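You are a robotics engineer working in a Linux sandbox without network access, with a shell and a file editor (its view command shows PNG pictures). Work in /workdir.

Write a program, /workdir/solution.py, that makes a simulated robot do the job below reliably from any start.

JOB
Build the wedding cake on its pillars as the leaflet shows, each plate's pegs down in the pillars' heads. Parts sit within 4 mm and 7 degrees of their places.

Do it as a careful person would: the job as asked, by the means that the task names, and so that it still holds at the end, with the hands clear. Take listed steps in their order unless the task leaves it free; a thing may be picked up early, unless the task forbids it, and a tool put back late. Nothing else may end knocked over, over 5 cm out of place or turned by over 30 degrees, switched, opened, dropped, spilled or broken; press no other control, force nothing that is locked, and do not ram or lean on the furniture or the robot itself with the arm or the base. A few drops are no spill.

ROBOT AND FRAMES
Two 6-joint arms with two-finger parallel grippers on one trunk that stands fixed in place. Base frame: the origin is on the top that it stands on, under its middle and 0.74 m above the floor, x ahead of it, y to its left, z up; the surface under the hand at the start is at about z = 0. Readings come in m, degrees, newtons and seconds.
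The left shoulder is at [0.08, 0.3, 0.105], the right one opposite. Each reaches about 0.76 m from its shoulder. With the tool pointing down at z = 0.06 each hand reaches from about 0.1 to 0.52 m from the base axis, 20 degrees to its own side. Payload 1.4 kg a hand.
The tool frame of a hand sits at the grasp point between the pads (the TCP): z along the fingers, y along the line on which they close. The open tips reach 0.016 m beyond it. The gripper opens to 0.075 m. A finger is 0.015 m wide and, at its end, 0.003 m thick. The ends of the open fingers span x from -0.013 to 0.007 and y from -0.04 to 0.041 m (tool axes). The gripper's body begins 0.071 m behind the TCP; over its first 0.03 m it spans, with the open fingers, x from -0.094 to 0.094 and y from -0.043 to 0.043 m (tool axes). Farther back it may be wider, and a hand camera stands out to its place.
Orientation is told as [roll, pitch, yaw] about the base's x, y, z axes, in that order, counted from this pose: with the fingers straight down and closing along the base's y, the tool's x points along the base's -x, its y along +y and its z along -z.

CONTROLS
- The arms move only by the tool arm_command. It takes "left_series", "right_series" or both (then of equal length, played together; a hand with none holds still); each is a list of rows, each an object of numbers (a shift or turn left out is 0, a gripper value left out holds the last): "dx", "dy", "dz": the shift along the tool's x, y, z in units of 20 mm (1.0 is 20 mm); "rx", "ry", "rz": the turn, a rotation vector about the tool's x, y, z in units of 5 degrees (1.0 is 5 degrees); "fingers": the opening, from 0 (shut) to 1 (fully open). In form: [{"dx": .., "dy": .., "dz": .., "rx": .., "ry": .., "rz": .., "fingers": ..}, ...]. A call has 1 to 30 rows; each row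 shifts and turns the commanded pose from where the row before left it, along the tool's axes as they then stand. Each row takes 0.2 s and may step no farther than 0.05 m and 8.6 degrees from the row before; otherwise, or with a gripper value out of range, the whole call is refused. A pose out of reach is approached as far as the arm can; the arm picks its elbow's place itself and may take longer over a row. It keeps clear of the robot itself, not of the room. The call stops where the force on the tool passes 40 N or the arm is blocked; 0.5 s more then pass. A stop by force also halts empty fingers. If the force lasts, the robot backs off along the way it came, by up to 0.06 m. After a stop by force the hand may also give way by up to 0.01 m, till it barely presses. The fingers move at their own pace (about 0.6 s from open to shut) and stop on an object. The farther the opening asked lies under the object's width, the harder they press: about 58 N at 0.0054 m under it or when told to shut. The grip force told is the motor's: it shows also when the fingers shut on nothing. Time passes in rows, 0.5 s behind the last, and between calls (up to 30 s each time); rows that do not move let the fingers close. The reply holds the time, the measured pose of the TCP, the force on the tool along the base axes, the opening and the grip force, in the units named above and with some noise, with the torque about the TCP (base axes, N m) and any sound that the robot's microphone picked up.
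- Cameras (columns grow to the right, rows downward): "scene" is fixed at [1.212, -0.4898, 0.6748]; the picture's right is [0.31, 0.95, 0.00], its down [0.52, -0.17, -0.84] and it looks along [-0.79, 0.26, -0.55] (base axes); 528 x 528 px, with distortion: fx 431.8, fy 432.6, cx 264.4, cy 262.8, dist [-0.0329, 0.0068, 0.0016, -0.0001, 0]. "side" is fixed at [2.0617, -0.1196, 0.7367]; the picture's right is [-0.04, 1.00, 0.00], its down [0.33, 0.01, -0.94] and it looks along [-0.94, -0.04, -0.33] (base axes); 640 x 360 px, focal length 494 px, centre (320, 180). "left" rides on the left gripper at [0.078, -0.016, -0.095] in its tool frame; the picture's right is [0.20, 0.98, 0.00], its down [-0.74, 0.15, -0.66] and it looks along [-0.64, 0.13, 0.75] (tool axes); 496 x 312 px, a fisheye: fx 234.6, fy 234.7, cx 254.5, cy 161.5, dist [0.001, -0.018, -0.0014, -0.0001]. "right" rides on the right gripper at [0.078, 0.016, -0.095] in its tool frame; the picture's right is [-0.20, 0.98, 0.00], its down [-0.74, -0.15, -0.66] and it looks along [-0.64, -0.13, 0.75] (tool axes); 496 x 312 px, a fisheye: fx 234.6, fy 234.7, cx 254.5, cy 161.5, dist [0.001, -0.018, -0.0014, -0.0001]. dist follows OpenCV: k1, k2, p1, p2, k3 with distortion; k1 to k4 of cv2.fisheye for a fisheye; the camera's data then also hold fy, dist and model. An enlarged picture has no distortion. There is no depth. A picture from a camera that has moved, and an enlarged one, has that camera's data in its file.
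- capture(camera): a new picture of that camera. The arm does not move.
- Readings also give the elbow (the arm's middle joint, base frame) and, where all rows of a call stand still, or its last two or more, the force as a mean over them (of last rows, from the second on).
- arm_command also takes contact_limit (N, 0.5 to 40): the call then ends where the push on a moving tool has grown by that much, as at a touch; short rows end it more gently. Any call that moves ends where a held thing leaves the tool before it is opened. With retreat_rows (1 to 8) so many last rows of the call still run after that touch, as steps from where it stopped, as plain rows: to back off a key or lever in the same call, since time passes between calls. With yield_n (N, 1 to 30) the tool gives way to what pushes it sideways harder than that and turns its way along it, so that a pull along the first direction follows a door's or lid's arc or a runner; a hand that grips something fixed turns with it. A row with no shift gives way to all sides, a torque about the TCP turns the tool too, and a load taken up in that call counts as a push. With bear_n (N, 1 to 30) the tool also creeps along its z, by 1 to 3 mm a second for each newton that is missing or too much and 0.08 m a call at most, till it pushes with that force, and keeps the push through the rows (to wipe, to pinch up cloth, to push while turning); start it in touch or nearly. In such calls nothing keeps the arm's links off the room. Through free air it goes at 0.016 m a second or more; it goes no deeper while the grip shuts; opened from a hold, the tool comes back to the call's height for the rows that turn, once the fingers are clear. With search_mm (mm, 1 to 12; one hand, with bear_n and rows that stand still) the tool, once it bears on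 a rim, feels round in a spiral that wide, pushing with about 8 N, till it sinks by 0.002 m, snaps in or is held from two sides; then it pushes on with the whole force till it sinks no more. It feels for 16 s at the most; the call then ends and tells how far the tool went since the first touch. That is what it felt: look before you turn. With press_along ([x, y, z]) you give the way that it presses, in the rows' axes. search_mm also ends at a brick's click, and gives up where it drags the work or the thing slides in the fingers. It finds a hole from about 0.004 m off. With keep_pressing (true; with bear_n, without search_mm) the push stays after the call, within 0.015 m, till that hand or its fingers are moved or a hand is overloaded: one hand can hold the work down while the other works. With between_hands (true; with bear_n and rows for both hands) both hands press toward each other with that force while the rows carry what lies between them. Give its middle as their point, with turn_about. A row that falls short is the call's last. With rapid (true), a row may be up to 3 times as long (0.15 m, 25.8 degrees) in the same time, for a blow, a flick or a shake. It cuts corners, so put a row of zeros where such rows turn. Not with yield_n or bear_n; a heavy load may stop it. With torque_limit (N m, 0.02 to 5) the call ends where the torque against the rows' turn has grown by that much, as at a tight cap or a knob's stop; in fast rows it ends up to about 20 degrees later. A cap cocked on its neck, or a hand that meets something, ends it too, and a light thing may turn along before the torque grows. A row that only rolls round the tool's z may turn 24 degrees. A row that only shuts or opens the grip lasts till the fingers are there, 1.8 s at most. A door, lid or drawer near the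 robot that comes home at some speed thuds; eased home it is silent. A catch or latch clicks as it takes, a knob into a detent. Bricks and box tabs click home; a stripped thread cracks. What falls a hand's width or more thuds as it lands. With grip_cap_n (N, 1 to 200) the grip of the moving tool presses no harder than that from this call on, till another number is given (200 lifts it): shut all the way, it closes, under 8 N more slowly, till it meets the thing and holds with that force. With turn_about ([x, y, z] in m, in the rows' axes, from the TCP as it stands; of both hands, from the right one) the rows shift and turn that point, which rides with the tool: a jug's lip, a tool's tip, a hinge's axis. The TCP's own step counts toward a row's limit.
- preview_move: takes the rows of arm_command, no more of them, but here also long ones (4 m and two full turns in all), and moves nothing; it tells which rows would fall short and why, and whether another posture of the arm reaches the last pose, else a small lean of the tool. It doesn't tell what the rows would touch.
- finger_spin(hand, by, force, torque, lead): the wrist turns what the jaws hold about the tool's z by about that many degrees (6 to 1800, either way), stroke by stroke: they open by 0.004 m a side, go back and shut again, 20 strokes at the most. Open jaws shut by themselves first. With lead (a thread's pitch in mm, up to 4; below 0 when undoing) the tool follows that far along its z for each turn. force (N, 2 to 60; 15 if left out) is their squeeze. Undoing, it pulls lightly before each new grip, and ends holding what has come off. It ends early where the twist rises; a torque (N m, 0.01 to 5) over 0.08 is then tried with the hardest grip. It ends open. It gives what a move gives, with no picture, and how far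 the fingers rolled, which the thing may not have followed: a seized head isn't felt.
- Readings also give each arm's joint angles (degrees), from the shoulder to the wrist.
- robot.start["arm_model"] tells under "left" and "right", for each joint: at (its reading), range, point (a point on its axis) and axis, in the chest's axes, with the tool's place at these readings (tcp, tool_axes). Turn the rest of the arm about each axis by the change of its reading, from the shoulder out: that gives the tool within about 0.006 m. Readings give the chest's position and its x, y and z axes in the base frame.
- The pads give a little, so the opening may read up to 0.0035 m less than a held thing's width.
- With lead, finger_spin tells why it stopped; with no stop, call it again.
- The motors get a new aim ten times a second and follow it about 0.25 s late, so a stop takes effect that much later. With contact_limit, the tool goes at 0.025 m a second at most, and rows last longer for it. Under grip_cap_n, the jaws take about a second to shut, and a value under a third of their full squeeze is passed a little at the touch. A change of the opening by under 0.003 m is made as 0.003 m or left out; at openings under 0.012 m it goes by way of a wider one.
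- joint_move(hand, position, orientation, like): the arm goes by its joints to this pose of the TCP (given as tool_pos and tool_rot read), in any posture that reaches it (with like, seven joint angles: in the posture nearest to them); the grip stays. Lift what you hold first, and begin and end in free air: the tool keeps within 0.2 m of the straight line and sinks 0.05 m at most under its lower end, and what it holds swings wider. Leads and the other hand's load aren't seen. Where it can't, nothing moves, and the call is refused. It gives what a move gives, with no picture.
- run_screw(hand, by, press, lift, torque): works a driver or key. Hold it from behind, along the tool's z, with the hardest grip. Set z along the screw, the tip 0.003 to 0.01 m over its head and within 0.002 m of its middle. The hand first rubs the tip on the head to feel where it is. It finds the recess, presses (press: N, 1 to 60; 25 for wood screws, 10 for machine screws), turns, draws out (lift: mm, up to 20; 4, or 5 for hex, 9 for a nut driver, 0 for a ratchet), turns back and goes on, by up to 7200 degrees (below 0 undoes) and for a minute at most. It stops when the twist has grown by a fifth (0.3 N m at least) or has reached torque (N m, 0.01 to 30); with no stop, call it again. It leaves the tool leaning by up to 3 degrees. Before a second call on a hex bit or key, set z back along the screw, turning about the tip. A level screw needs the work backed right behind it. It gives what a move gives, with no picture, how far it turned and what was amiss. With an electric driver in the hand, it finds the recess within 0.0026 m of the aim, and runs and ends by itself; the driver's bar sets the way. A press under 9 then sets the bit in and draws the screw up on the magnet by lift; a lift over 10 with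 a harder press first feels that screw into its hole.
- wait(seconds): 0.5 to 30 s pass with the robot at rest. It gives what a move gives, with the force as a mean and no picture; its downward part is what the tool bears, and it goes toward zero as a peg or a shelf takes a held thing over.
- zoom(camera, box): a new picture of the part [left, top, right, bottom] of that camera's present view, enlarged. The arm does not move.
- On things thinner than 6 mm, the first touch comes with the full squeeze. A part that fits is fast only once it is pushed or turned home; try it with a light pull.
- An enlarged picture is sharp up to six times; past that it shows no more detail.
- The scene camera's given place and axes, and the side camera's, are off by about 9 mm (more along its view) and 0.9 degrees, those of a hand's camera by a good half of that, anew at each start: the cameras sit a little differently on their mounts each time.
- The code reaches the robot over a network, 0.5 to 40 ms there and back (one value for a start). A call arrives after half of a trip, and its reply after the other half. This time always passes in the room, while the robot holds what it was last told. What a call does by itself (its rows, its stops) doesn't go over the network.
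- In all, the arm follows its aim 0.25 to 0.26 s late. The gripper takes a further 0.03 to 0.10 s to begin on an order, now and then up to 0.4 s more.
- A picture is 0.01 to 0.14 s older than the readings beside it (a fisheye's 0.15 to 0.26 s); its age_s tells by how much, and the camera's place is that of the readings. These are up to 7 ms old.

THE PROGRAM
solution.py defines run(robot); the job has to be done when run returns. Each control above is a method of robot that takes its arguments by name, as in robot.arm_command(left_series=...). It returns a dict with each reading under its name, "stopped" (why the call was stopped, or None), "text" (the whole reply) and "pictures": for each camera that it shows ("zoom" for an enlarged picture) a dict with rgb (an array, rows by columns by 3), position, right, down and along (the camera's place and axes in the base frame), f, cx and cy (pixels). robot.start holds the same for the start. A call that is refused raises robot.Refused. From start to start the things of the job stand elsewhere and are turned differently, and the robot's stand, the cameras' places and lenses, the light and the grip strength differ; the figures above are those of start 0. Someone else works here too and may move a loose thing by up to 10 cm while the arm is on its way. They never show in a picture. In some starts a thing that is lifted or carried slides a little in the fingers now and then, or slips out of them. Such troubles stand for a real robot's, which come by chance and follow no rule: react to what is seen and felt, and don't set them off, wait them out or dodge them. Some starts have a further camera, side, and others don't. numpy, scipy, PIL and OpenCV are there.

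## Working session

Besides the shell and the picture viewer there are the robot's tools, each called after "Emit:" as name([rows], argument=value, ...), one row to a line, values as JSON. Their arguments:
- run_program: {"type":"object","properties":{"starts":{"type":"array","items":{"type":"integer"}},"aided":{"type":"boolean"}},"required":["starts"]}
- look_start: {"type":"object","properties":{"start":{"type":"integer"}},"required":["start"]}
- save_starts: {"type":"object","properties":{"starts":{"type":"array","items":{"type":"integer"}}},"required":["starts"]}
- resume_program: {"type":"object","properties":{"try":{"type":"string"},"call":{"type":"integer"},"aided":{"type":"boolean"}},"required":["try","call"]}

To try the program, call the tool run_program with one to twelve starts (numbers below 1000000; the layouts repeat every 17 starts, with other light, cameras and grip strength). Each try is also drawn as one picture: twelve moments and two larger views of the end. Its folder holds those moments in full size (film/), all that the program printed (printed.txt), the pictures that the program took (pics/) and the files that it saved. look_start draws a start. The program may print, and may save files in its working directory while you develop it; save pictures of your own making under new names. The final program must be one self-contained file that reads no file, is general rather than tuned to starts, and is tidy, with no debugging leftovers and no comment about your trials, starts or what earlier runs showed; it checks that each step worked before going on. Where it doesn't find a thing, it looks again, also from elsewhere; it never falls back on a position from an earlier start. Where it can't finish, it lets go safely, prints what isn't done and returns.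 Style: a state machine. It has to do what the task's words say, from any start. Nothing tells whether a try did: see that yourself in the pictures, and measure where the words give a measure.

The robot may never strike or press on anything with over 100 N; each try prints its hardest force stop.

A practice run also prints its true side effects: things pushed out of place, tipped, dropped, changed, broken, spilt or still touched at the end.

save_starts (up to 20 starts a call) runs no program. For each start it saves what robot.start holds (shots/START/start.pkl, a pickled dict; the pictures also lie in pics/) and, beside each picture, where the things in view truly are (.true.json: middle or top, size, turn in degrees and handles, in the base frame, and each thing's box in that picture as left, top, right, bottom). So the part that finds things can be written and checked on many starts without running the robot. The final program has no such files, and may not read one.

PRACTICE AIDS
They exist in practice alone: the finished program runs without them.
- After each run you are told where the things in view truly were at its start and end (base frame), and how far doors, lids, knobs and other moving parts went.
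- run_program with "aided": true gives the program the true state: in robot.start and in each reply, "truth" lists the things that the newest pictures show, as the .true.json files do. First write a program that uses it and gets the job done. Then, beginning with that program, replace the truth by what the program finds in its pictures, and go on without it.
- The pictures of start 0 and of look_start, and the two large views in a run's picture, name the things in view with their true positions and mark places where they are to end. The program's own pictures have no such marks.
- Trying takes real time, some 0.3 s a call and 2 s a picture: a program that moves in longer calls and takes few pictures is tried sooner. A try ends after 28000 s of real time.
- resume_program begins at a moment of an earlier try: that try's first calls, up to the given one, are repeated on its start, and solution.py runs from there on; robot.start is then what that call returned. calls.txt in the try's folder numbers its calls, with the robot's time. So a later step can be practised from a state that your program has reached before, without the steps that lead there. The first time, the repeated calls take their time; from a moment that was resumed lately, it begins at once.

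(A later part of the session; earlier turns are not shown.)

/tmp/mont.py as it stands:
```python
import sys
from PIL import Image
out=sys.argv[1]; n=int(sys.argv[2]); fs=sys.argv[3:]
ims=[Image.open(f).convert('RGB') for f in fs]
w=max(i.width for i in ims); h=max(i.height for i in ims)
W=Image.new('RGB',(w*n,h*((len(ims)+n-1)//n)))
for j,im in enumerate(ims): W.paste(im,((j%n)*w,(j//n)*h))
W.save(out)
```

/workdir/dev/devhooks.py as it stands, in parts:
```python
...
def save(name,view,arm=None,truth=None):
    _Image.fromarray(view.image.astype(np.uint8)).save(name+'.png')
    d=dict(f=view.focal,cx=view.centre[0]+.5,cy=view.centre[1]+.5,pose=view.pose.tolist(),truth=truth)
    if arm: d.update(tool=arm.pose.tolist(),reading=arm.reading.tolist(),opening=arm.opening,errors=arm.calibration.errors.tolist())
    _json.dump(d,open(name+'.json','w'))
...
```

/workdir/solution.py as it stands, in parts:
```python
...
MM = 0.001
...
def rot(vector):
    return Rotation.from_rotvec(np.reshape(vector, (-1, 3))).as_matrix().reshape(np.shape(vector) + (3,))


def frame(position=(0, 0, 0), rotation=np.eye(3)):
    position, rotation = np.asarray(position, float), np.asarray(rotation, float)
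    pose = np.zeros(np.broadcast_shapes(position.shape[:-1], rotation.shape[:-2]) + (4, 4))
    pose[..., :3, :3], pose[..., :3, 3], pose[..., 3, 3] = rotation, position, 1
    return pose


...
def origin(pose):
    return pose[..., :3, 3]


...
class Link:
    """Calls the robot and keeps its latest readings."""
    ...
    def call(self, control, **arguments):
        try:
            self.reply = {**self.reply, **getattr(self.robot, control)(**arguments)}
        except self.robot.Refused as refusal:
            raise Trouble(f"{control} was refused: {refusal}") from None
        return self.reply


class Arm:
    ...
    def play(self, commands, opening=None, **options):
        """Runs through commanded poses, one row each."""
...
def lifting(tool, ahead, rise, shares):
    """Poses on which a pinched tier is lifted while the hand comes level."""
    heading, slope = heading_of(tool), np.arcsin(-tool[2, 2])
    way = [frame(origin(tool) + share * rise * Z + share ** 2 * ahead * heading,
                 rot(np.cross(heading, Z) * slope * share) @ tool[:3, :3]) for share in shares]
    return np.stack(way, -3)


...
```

```bash
cd /workdir; grep -n -E " 67[4-9]\.| 68[0-5]\." runs/019_start46/calls.txt; cp solution.py /tmp/sol_019.py; cat src/[a-z]_*.py dev/devhooks.py > solution.py; cat >> solution.py <<'E'

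def run(robot):
    class A(Arm):
        def __init__(s,link,side):
            s.link,s.side=link,side;s.command=s.reading;s.wide=.02
    link=Link(robot);arm=A(link,'right')
    r=arm.reading
    arm.command=frame(origin(r)-np.array([10.6,-6.4,23.6])*MM,rot(-np.radians([-1.33,-5.92,-0.54]))@r[:3,:3])
    way=list(lifting(arm.command,0,.13,np.linspace(0,1,25)[1:]))
    way+=[frame([.004*k,0.002*k,0.003*k])@way[-1] for k in range(1,25)]
    for i in range(0,48,4):
        try: arm.play(way[i:i+4])
        except Trouble as e: print(e)
        r=link.call('zoom',camera='scene',box=[100,180,330,410]);t=[t for t in r['truth'] if 'top cake' in t['name']]
        _Image.fromarray(r['pictures']['zoom']['rgb']).save(f'p{i:02d}.jpg')
        print(i+4,r['time'],origin(arm.reading).round(3),arm.opening,r['right_finger_force'],[(x['centre'],x['yaw'],x['tilt']) for x in t])
E
```

```text
587:587 674.1 s arm_command
588:588 674.8 s arm_command
589:589 676.1 s arm_command
590:590 682.0 s arm_command
591:591 683.0 s wait
592:592 683.0 s capture
593:593 683.0 s capture
594:594 683.0 s capture
595:595 684.3 s arm_command
596:596 685.5 s arm_command
```

Emit:
resume_program(try="019_start46", call=589, aided=true)

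```text
start 46: the program ran to its end; ended at 693 s after 25 calls; force stops 0; side effects: none; picture: runs/020_start46/film.png
truly, at the start (base frame, m): bottom cake tier middle [0.343, -0.127, 0.036], turned 140.0 degrees; middle cake tier middle [0.583, -0.271, 0.034], turned 132.0 degrees; top cake tier middle [0.378, -0.421, 0.031], turned 131.0 degrees; tall cake pillar middle [0.266, 0.052, 0.048], turned -36.0 degrees; tall cake pillar middle [0.218, 0.088, 0.048], turned -36.0 degrees; tall cake pillar middle [0.169, 0.123, 0.048], turned -36.0 degrees; short cake pillar middle [0.301, 0.101, 0.04], turned -36.0 degrees; short cake pillar middle [0.253, 0.136, 0.04], turned -36.0 degrees; short cake pillar middle [0.205, 0.172, 0.04], turned -36.0 degrees; rose posy middle [0.158, -0.026, 0.04], turned -59.0 degrees; heart topper middle [0.112, 0.052, 0.048], turned 121.0 degrees; pillar block middle [0.235, 0.112, 0.016], turned 144.0 degrees; leaflet middle [0.286, -0.641, 0.133], turned 136.0 degrees; trimmings block middle [0.135, 0.013, 0.016], turned 121.0 degrees
truly, at the end (base frame, m): bottom cake tier middle [0.343, -0.127, 0.036], turned 140.0 degrees; middle cake tier middle [0.342, -0.126, 0.15], turned 139.0 degrees; top cake tier middle [0.61, -0.425, 0.031], turned 15.0 degrees; tall cake pillar middle [0.307, -0.168, 0.089], turned -74.0 degrees; tall cake pillar middle [0.396, -0.136, 0.089], turned -82.0 degrees; tall cake pillar middle [0.324, -0.074, 0.089], turned -71.0 degrees; short cake pillar middle [0.319, -0.152, 0.192], turned -72.0 degrees; short cake pillar middle [0.375, -0.132, 0.192], turned -84.0 degrees; short cake pillar middle [0.33, -0.094, 0.192], turned -77.0 degrees; rose posy middle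 [0.342, -0.127, 0.081], turned -101.0 degrees; heart topper middle [0.112, 0.052, 0.048], turned 121.0 degrees; leaflet middle [0.286, -0.641, 0.133], turned 136.0 degrees
4 677.4 [ 0.422 -0.464  0.057] 0.0041 57.0 [([0.493, -0.448, 0.041], 135.0, 23)]
8 678.8 [ 0.418 -0.462  0.064] 0.0041 57.4 [([0.488, -0.445, 0.046], 134.0, 23)]
12 680.2 [ 0.42  -0.462  0.087] 0.0041 57.3 [([0.49, -0.447, 0.071], 135.0, 19)]
16 681.6 [ 0.418 -0.462  0.107] 0.0041 57.1 [([0.49, -0.446, 0.094], 135.0, 15)]
20 682.9 [ 0.419 -0.463  0.128] 0.0041 56.7 [([0.491, -0.448, 0.118], 135.0, 10)]
the right arm stopped: stopped in row 4 (right hand): the held thing left the tool; the commanded pose is now the measured one
24 685.4 [ 0.42  -0.464  0.155] 0.0 44.1 [([0.61, -0.425, 0.031], 15.0, 180)]
28 686.8 [ 0.436 -0.455  0.172] 0.0 44.0 [([0.61, -0.425, 0.031], 15.0, 180)]
32 688.1 [ 0.452 -0.446  0.183] 0.0 44.1 [([0.61, -0.425, 0.031], 15.0, 180)]
36 689.4 [ 0.468 -0.439  0.195] 0.0 43.6 [([0.61, -0.425, 0.031], 15.0, 180)]
40 690.8 [ 0.483 -0.431  0.208] 0.0 43.9 [([0.61, -0.425, 0.031], 15.0, 180)]
44 692.1 [ 0.499 -0.422  0.219] 0.0 43.5 [([0.61, -0.425, 0.031], 15.0, 180)]
48 693.4 [ 0.515 -0.415  0.232] 0.0 44.3 [([0.61, -0.425, 0.031], 15.0, 180)]
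```

```bash
cd /workdir; cp /tmp/sol_019.py solution.py; cp -r src src_ctx8; python3 /tmp/mont.py /tmp/m.png 3 runs/019_start46/{124,130,131,136,141}_seek*.jpg runs/020_start46/p20.jpg; cat dev/inject.py
```

```text
_B=np.array([[0.376, -0.157, 0.599, -0.284], [0.359, -0.142, 0.613, -0.281], [0.383, -0.16, 0.63, -0.297], [0.351, -0.162, 0.604, -0.277], [0.404, -0.15, 0.646, -0.333], [0.368, -0.205, 0.655, -0.324], [0.38, -0.164, 0.647, -0.323], [0.355, -0.19, 0.624, -0.309], [0.378, -0.184, 0.66, -0.328], [0.412, -0.123, 0.602, -0.278], [0.379, -0.162, 0.635, -0.338], [0.406, -0.145, 0.609, -0.298], [0.343, -0.127, 0.583, -0.271], [0.382, -0.122, 0.58, -0.257], [0.374, -0.116, 0.616, -0.281], [0.367, -0.199, 0.622, -0.325], [0.395, -0.109, 0.605, -0.301]])
_SC={2:{0:('drop',.5),9:('drop',.5)},3:{1:('drop',0),5:('drop',.5)},4:{2:('drop',.5),8:('miss',)},5:{6:('drop',1),9:('drop',0)},6:{4:('down',)},
 7:{8:('downg',),9:('down',)},8:{3:('down',),4:('miss',)},9:{0:('drop',1),9:('drop',1)},10:{0:('drop',0),5:('drop',0)},11:{0:('down',),2:('drop',1)}}
_MY=[None]
def _sc(J):
    if _MY[0] is None:
        T={t['name']:t['centre'] for t in J.eyes.link.robot.start['truth']};L=norm(_B-(T['bottom cake tier'][:2]+T['middle cake tier'][:2])).argmin();_MY[0]=dict(_SC.get(L,{}));log('SCENARIO',L,_MY[0])
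    return _MY[0].get(len(J.done),('',))
_go=Pilot.go
def _g(p,pose,opening=None):
    J=_J[0];s=_sc(J)
    if _ST[0]=='seat' and s[0]=='drop':
        del _MY[0][len(J.done)];arm=p.arm
        stops=np.array([arm.joints]+p.route(arm.kinematics.inverse(arm.reading_for(pose)),arm.opening));L=np.r_[0,np.cumsum(norm(np.diff(stops,axis=0)))];at=s[1]*L[-1]
        if s[1]: arm.swing([q for q,l in zip(stops[1:],L[1:]) if l<at]+[np.array([np.interp(at,L,c) for c in stops.T])],20*MM)
        log('   INJECT drop at',fmt(J.thing.pose));arm.open();arm.rest(8);arm.rest(6,opening=0);raise Trouble('injected drop')
    if (_ST[0]=='seat' and s[0]=='down') or (_ST[0]=='hand_over' and s[0]=='downg'):
        del _MY[0][len(J.done)];J.fumbles=5;raise Trouble('injected set down')
    _go(p,pose,opening)
Pilot.go=_g
_lower=Arm.lower
def _l(arm,poses):
    J=_J[0]
    if _sc(J)[0]=='miss':
        del _MY[0][len(J.done)];c=frame(origin(J.thing.pose));P=c@turn(Z,(.14 if J.thing.kind is MIDDLE else .24))@inv(c)@poses[0];log('   INJECT miss');arm.approach([raised(P,5*MM),raised(P,1*MM)]);return
    _lower(arm,poses)
Arm.lower=_l
```

View /tmp/m.png

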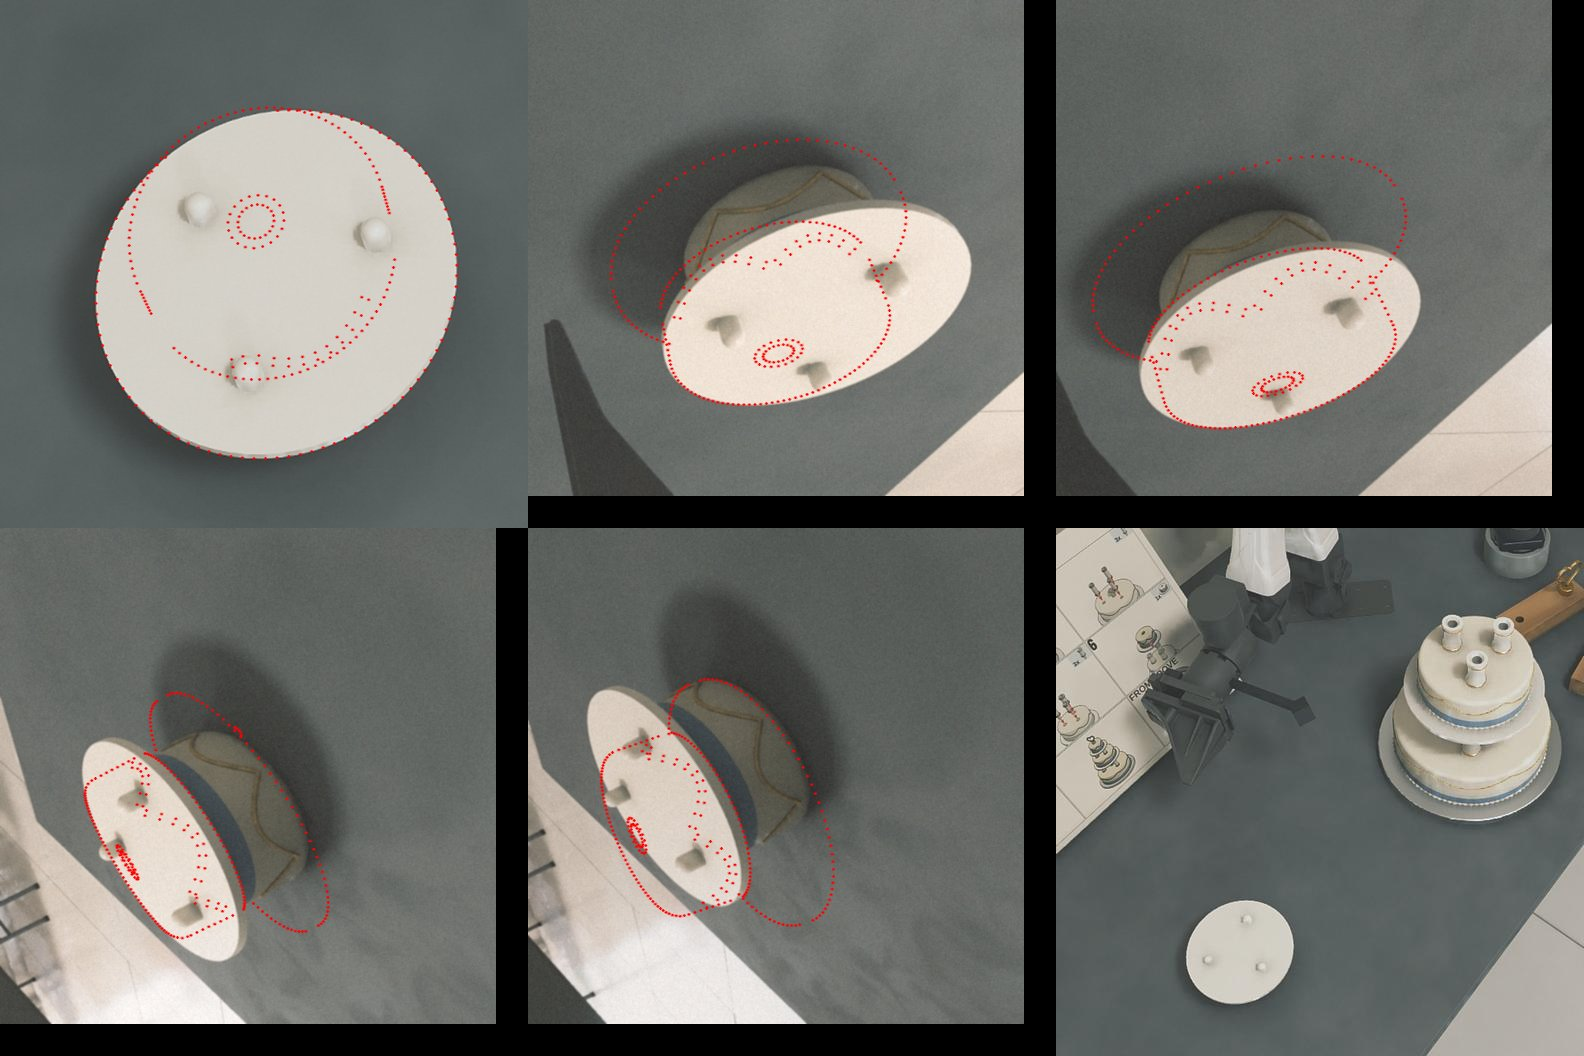

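```bash
cd /workdir; ls; wc -l src/*; cat src/a_geom.py src/b_kin.py src/c_shapes.py
```

```text
__pycache__
dev
old
pics
runs
shots
solution.py
src
src_ctx6
src_ctx8
start0
   123 src/a_geom.py
   168 src/b_kin.py
   105 src/c_shapes.py
   196 src/c_things.py
   150 src/d_vision.py
   216 src/e_arm.py
    45 src/f_eyes.py
   229 src/g_world.py
   131 src/h_pilot.py
   212 src/i_plans.py
   485 src/j_job.py
  2060 total
"""Builds the tiered wedding cake that the leaflet shows.

Things are located by matching the edges of their shapes in enlarged pictures, and the readings of
both arms are calibrated on the bottom tier. Small parts are set into their sockets under the hand's
camera. A tier is pinched by the rim of its plate and handed to the other arm, which can hold it
level over the pillars. Poses are 4x4 matrices; lengths are in metres and angles in radians.
"""
import contextlib
import enum
import itertools
from collections import namedtuple

import cv2
import numpy as np
from scipy.ndimage import gaussian_filter1d
from scipy.optimize import least_squares
from scipy.sparse.csgraph import dijkstra
from scipy.spatial import ConvexHull
from scipy.spatial.distance import cdist
from scipy.spatial.transform import Rotation

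MM = 0.001
DEG = np.pi / 180
X, Y, Z = np.eye(3)


class Trouble(Exception):
    """A step did not go as planned and may be tried again."""


# ---------------------------------------------------------------- poses

def rot(vector):
    return Rotation.from_rotvec(np.reshape(vector, (-1, 3))).as_matrix().reshape(np.shape(vector) + (3,))


def frame(position=(0, 0, 0), rotation=np.eye(3)):
    position, rotation = np.asarray(position, float), np.asarray(rotation, float)
    pose = np.zeros(np.broadcast_shapes(position.shape[:-1], rotation.shape[:-2]) + (4, 4))
    pose[..., :3, :3], pose[..., :3, 3], pose[..., 3, 3] = rotation, position, 1
    return pose


def turn(axis, angle):
    return frame(rotation=rot(np.multiply.outer(angle, axis)))


def twist(vector):
    return frame(vector[..., 3:], rot(vector[..., :3]))


def untwist(pose):
    return np.concatenate([Rotation.from_matrix(pose[..., :3, :3]).as_rotvec(), pose[..., :3, 3]], -1)


def inv(pose):
    return np.linalg.inv(pose)


def apply(pose, points):
    return points @ np.swapaxes(pose[..., :3, :3], -1, -2) + pose[..., None, :3, 3]


def origin(pose):
    return pose[..., :3, 3]


def yaw_of(pose):
    return np.arctan2(pose[..., 1, 0], pose[..., 0, 0])


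def lean_of(pose):
    return np.arccos(np.clip(pose[2, 2], -1, 1))


def standing(position, yaw=0.0):
    return frame(position) @ turn(Z, yaw)


def pointing(azimuth, tilt, roll=0.0):
    """Tool orientation with the fingers `tilt` off straight down, towards `azimuth`."""
    return turn(Z, azimuth) @ turn(Y, np.pi - tilt) @ turn(Z, roll)


def raised(pose, height):
    return frame(np.multiply.outer(height, Z)) @ pose


def heading_of(tool):
    return unit(tool[..., :3, 2] * [1, 1, 0])


def backed(tool, by):
    """The tool's pose drawn back level along the fingers' heading."""
    return frame(-np.asarray(by)[..., None] * heading_of(tool)) @ tool


def apart(pose, other):
    """The distance and the angle between two poses."""
    step = untwist(inv(pose) @ other)
    return norm(step[3:]), norm(step[:3])


def wrap(angle, period=2 * np.pi):
    return (angle + period / 2) % period - period / 2


def radial(angles):
    return np.stack([np.cos(angles), np.sin(angles), np.zeros_like(angles)], -1)


def norm(vectors):
    return np.sqrt((vectors * vectors).sum(-1))


def unit(vectors):
    return vectors / (norm(vectors)[..., None] + 1e-12)


def grid(*axes):
    """All combinations of the values, one array for each axis."""
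    return np.array(list(itertools.product(*axes)), float).T


# ---------------------------------------------------------------- solids

class Solid(namedtuple("Solid", "pose half round")):
    """A box, or a cylinder along z, about the origin of its pose."""

    def moved(self, pose):
        return self._replace(pose=pose @ self.pose)

    def grown(self, by):
        return self._replace(half=self.half + by)

    def local(self, points):
        return (points - origin(self.pose)) @ self.pose[:3, :3]

    def distance(self, points):
        local = self.local(points)
        beyond = np.abs(local) - self.half
        side = norm(local[..., :2]) - self.half[0] if self.round else outside(beyond[..., 0], beyond[..., 1])
        return outside(side, beyond[..., 2])

    def hides(self, points, eye):
        start = self.local(points)
        ray = self.local(eye) - start + 1e-9
        near, far = np.sort([(-self.half - start) / ray, (self.half - start) / ray], 0)
        if self.round:
            a, b = (ray[:, :2] ** 2).sum(1), (start[:, :2] * ray[:, :2]).sum(1)
            root = np.sqrt(np.maximum(b * b - a * ((start[:, :2] ** 2).sum(1) - self.half[0] ** 2), 0))
            near[:, 0], far[:, 0] = (-b - root) / a, (-b + root) / a
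        return np.maximum(near.max(1), 0) < np.minimum(far.min(1), 1)

    def rims(self):
        """Points round both ends."""
        ring = radial(np.arange(16) * np.pi / 8)
        ring = ring if self.round else ring / np.abs(ring).max(1, keepdims=True)
        return apply(self.pose, np.r_[ring - Z, ring + Z] * self.half)


def post(radius, low, high, at=0 * Z):
    return Solid(frame(at + (low + high) / 2 * Z), np.array([radius, radius, (high - low) / 2]), True)


def slab(corner, opposite):
    return Solid(frame(np.add(corner, opposite) / 2), np.abs(np.subtract(corner, opposite)) / 2, False)


def outside(a, b):
    return np.hypot(np.maximum(a, 0), np.maximum(b, 0)) + np.minimum(np.maximum(a, b), 0)


class Balls(namedtuple("Balls", "centres radii")):
    def distance(self, points):
        return (cdist(points.reshape(-1, 3), self.centres) - self.radii).min(1).reshape(points.shape[:-1])

    def hides(self, points, eye):
        ray = unit(points - eye)
        along = np.minimum(ray @ (self.centres - eye).T, norm(points - eye)[:, None])
        return (norm(eye + along[..., None] * ray[:, None] - self.centres) < self.radii).any(1)


def clearance(points, radii, solids):
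    """The least gap between each set of spheres and the solids."""
    return np.min([(solid.distance(points) - radii).min(-1) for solid in solids], 0)


# ---------------------------------------------------------------- the arms' geometry

FINGER = np.array([  # along the tool's z: the far edge in x and the thickness; the near edge is straight
    [16, -6, 3], [8, -12, 4.5], [-2, -20, 6], [-12, -28, 8], [-21, -35, 12], [-30, -42, 16], [-45, -60, 22],
    [-58, -95, 24], [-71, -95, 24]]) * MM
FINGER_EDGE = 7 * MM
FULL_OPENING = 75 * MM
RAIL = slab(np.array([-95, -43, -92]) * MM, np.array([7, 43, -71]) * MM)


def finger_points(opening):
    return np.array([[x, side * (opening / 2 + y), z] for side in (-1, 1) for z, far, thick in FINGER
                     for x in np.linspace(far, FINGER_EDGE, 2 + int(-far / 0.03)) for y in (0, thick)])


def finger_solids(opening):
    return [slab([far, side * opening / 2, front], [FINGER_EDGE, side * (opening / 2 + thick), back])
            for side in (-1, 1) for front, (back, far, thick) in zip(FINGER[:, 0], FINGER[1:])]


class Kinematics:
    """Closed-form kinematics of an arm: a turret, three pitch joints, wrist yaw and roll."""

    SWUNG_OUT, LEANT_BACK = -50 * DEG, -55 * DEG    # a wall runs behind the robot and along its right
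    STRETCHED = 21 * DEG                            # a straighter elbow leaves no reach for corrections

    def __init__(self, model, chest):
        joints = [0, 1, 3, 4, 5, 6]
        point, axis = np.array(model["point"])[joints] + chest, np.array(model["axis"])[joints]
        self.handed = np.sign(axis[0, 2])
        signs = np.r_[self.handed, np.ones(5)]
        at = np.radians(model["at"])[joints] * signs
        self.limits = np.sort(np.radians(model["range"])[joints] * signs[:, None], 1)
        self.limits[1:3, 0] = self.LEANT_BACK, self.STRETCHED
        self.foot = point[0] * [1, 1, 0]
        if self.foot[1] < 0:
            self.limits[0, 0] = self.SWUNG_OUT
        self.turret = post(62 * MM, 0, 190 * MM, self.foot)
        wrist = point[5] + axis[5] * ((point[4] - point[5]) @ axis[5])
        chain = np.array([point[1], point[2], point[3], wrist]) - self.foot
        plane = np.c_[chain @ radial(at[0]), chain[:, 2]]
        links = np.diff(plane, axis=0)
        self.shoulder, self.lengths = plane[0], norm(links)
        self.bends = np.arctan2(*links.T) - np.cumsum(at[1:4])
        self.hand = np.array(model["tool_axes"]) @ (np.array(model["tcp"]) + chest - wrist)
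        rail = [[x, y, z, 0] for x in np.linspace(-95, 7, 6) for y in (-43, 0, 43) for z in (-71, -92)]
        motor = [[-44, 0, z, 31] for z in (-105, -130, -155, -180)] + [[-85, 0, -102, 18]]
        camera = [[86, 18, -106, 22]] + [[x, x / 6, -122, 7] for x in (0, 20, 40, 60)]
        self.hand_spheres = np.array(rail + motor + camera) * [1, self.handed, 1, 1] * MM

    def joints(self, q):
        """Shoulder, elbow, forearm's end and wrist centre, and the frame that the hand rolls in."""
        q = np.asarray(q)
        pitch = np.cumsum(q[..., 1:4], -1)
        links = self.lengths[:, None] * np.stack([np.sin(pitch + self.bends), np.cos(pitch + self.bends)], -1)
        plane = self.shoulder + np.concatenate([0 * links[..., :1, :], np.cumsum(links, -2)], -2)
        points = self.foot + plane[..., :1] * radial(q[..., :1]) + plane[..., 1:] * Z
        wrist = standing(points[..., 3, :], q[..., 0]) @ turn(Y, pitch[..., 2]) @ turn(X, q[..., 4] - np.pi / 2)
        return points, wrist

    def forward(self, q):
        return self.joints(q)[1] @ turn(Z, np.asarray(q)[..., 5]) @ frame(self.hand)

    def inverse(self, pose):
        """Joint angles for the poses; NaN where the arm is too short."""
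        wrist = origin(pose @ frame(-self.hand)) - self.foot
        turret = np.arctan2(wrist[..., 1], wrist[..., 0])
        m = turn(Z, -turret) @ pose
        pitch = np.arctan2(m[..., 0, 2], m[..., 2, 2]) % (2 * np.pi)
        upper, fore, last = self.lengths
        out = norm(wrist[..., :2]) - self.shoulder[0] - last * np.sin(pitch + self.bends[2])
        up = wrist[..., 2] - self.shoulder[1] - last * np.cos(pitch + self.bends[2])
        with np.errstate(invalid="ignore"):
            fold = np.arccos((out ** 2 + up ** 2 - upper ** 2 - fore ** 2) / (2 * upper * fore))
        lift = np.arctan2(out, up) - np.arctan2(fore * np.sin(fold), upper + fore * np.cos(fold))
        q2 = lift - self.bends[0]
        q3 = lift + fold - self.bends[1] - q2
        return np.stack([turret, q2, q3, wrap(pitch - q2 - q3), np.arccos(np.clip(m[..., 1, 2], -1, 1)),
                         np.arctan2(m[..., 1, 0], m[..., 1, 1])], -1)

    def slack(self, q):
        """The angle left to the nearest joint limit; below zero where the pose is out of reach."""
        return np.nan_to_num(np.minimum(q - self.limits[:, 0], self.limits[:, 1] - q).min(-1), nan=-1)

    def gravity(self, q):
        """Torques of the arm's own weight at its joints (N m), from rough masses."""
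        points, wrist = self.joints(q)
        masses = [(1, 1.4, points[..., :2, :].mean(-2)), (2, 1.0, points[..., 1:3, :].mean(-2)),
                  (3, 0.8, points[..., 3, :]), (5, 0.9, points[..., 3, :] + 0.06 * wrist[..., :3, 2])]
        pivots = [self.foot] + [points[..., k, :] for k in (0, 1, 2, 3, 3)]
        axes = [Z] + [radial(q[..., 0] + np.pi / 2)] * 3 + [wrist[..., :3, 0], wrist[..., :3, 2]]
        return np.stack([sum((axes[j] * np.cross(at - pivots[j], -9.81 * mass * Z)).sum(-1)
                             for last, mass, at in masses if j <= last) for j in range(6)], -1)

    def spheres(self, q):
        """Centres and radii for the links and for the hand without its fingers."""
        points, wrist = self.joints(q)
        shares = np.linspace(0.8, 1, 2)[:, None], np.linspace(0.2, 1, 6)[:, None]
        links = [points[..., None, k, :] * (1 - share) + points[..., None, k + 1, :] * share
                 for k, share in enumerate(shares)]
        motor = apply(wrist, np.array([[-0.065, 0, 0], [-0.065, 0, -0.035]]))
        hand = apply(self.forward(q), self.hand_spheres[:, :3])
        return np.concatenate([*links, motor, hand], -2), np.r_[[0.04] * 10, self.hand_spheres[:, 3]]


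# ---------------------------------------------------------------- edges of shapes

ANY = np.zeros(3)                    # the colour change across an edge, going outwards
LIGHTER = np.ones(3) / 3
WARMER = np.array([1.0, 0.0, -1.0])
REDDER = np.array([1.0, -1.0, 0.0])
BLUER = np.array([0.0, 0.0, 1.0])

Edges = namedtuple("Edges", "points tangents normals colours")


class Sketch:
    """Collects samples of the edges that a shape shows to an eye, in the shape's own frame."""

    def __init__(self, eye):
        self.eye, self.rows = eye, [np.zeros((0, 4, 3))]

    def add(self, points, tangents, normals, colour, keep=True):
        row = np.stack(np.broadcast_arrays(points, tangents, normals, colour), 1)
        self.rows.append(row[np.broadcast_to(keep, len(row))])

    def facing(self, points, normals):
        return (unit(self.eye - points) * normals).sum(-1)

    def line(self, start, end, normal, count, colour=ANY):
        share = (np.arange(count)[:, None] + 0.5) / count
        self.add(start + share * (end - start), unit(end - start), normal, colour)

    def circle(self, centre, radius, count, colour, on_wall=False):
        """A colour border on a level face, or one that runs round an upright wall."""
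        out = radial(np.arange(count) * 2 * np.pi / count)
        points = centre + radius * out
        face, across = (out, Z) if on_wall else (Z, out)
        self.add(points, np.cross(Z, out), across, colour, self.facing(points, face) > 0.12)

    def rim(self, centre, radius, fillet, side, count, colour=ANY):
        """The silhouette of a cylinder's rounded upper (side 1) or lower (side -1) rim."""
        out = radial(np.arange(count) * 2 * np.pi / count)
        core = centre + (radius - fillet) * out - side * fillet * Z
        ahead, up = ((self.eye - core) * out).sum(1), side * (self.eye - core)[:, 2]
        slope = np.arctan2(up, ahead) - np.sign(up) * np.arccos(np.minimum(fillet / np.hypot(ahead, up), 1))
        normals = out * np.cos(slope)[:, None] + side * Z * np.sin(slope)[:, None]
        self.add(core + fillet * normals, np.cross(Z, out), normals, colour, (slope >= 0) & (slope <= np.pi / 2))

    def flanks(self, foot, height, radius, count, colour=ANY, foot_radius=None):
        """The two silhouette lines of an upright cylinder, or of a cone with another radius at its foot."""
        away, foot_radius = self.eye - foot, radius if foot_radius is None else foot_radius
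        share = (foot_radius + (radius - foot_radius) * away[2] / height) / norm(away[:2])
        if abs(share) < 0.9:
            for side in (-1, 1):
                out = radial(np.arctan2(away[1], away[0]) + side * np.arccos(share))
                self.line(foot + foot_radius * out, foot + radius * out + height * Z, out, count, colour)

    def wire(self, path, radius, colour=ANY, keep=True):
        """Both silhouettes of a round wire."""
        points, tangents = (path[1:] + path[:-1]) / 2, unit(np.diff(path, axis=0))
        across = np.cross(tangents, unit(self.eye - points))
        for normals in (unit(across), -unit(across)):
            self.add(points + radius * normals, tangents, normals, colour, keep & (norm(across) > 0.4))

    def dome(self, centre, radius, count):
        """The silhouette of a ball's lower half."""
        sight = unit(centre - self.eye)
        side = unit(np.cross(Z, sight))
        normals = radial((np.arange(count) + 0.5) * np.pi / count)[:, :2] @ [side, np.cross(side, sight)]
        self.add(centre + radius * normals, np.cross(sight, normals), normals, ANY)

    def box(self, solid, spacing, colour, creases=False):
        """The silhouette of a box, and if wanted the edges between the faces that it shows."""
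        axes, middle = solid.pose[:3, :3].T * solid.half[:, None], origin(solid.pose)
        for i, a, b in itertools.product(range(3), (-1, 1), (-1, 1)):
            along, one, other = axes[i], a * axes[i - 1], b * axes[i - 2]
            at = middle + one + other
            less, more = sorted([self.facing(at, unit(one)), self.facing(at, unit(other))])
            if less < 0 < more or creases and less > 0.15:
                self.line(at - along, at + along, unit(one) + unit(other), int(2 * norm(along) / spacing),
                          colour if less < 0 else ANY)

    def edges(self, solids=()):
        rows = np.concatenate(self.rows)
        for solid in solids:
            rows = rows[~solid.hides(rows[:, 0], self.eye)]
        return Edges(*rows.swapaxes(0, 1))


def joined(*edges):
    return Edges(*map(np.concatenate, zip(*edges)))


def finger_edges(opening):
    """The outline of the fingers' ends as the hand's camera sees it, in the tool's frame."""
    def shape(eye):
        sketch = Sketch(eye)
        for side in (-1, 1):
            strokes = [((7, 3.2, 14), (7, 6.7, -6), Y, 16), ((7, 8.7, -14), (7, 17.5, -35), Y, 16),
                       ((6.9, 1, 16), (6.9, 2, 16), Z, 3)]
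            if opening / 2 - side * eye[1] > 8 * MM:
                strokes += [((4, 0.15, 16), (-4, 0.15, 16), -Y, 6), ((-7.4, 0.15, 13), (-25.5, 0.15, -10), -Y, 16)]
            for start, end, normal, count in strokes:
                ends = (np.array([start, end]) * MM + opening / 2 * Y) * [1, side, 1]
                sketch.line(*ends, normal * [1, side, 1], count, LIGHTER)
        return sketch.edges()
    return shape
```

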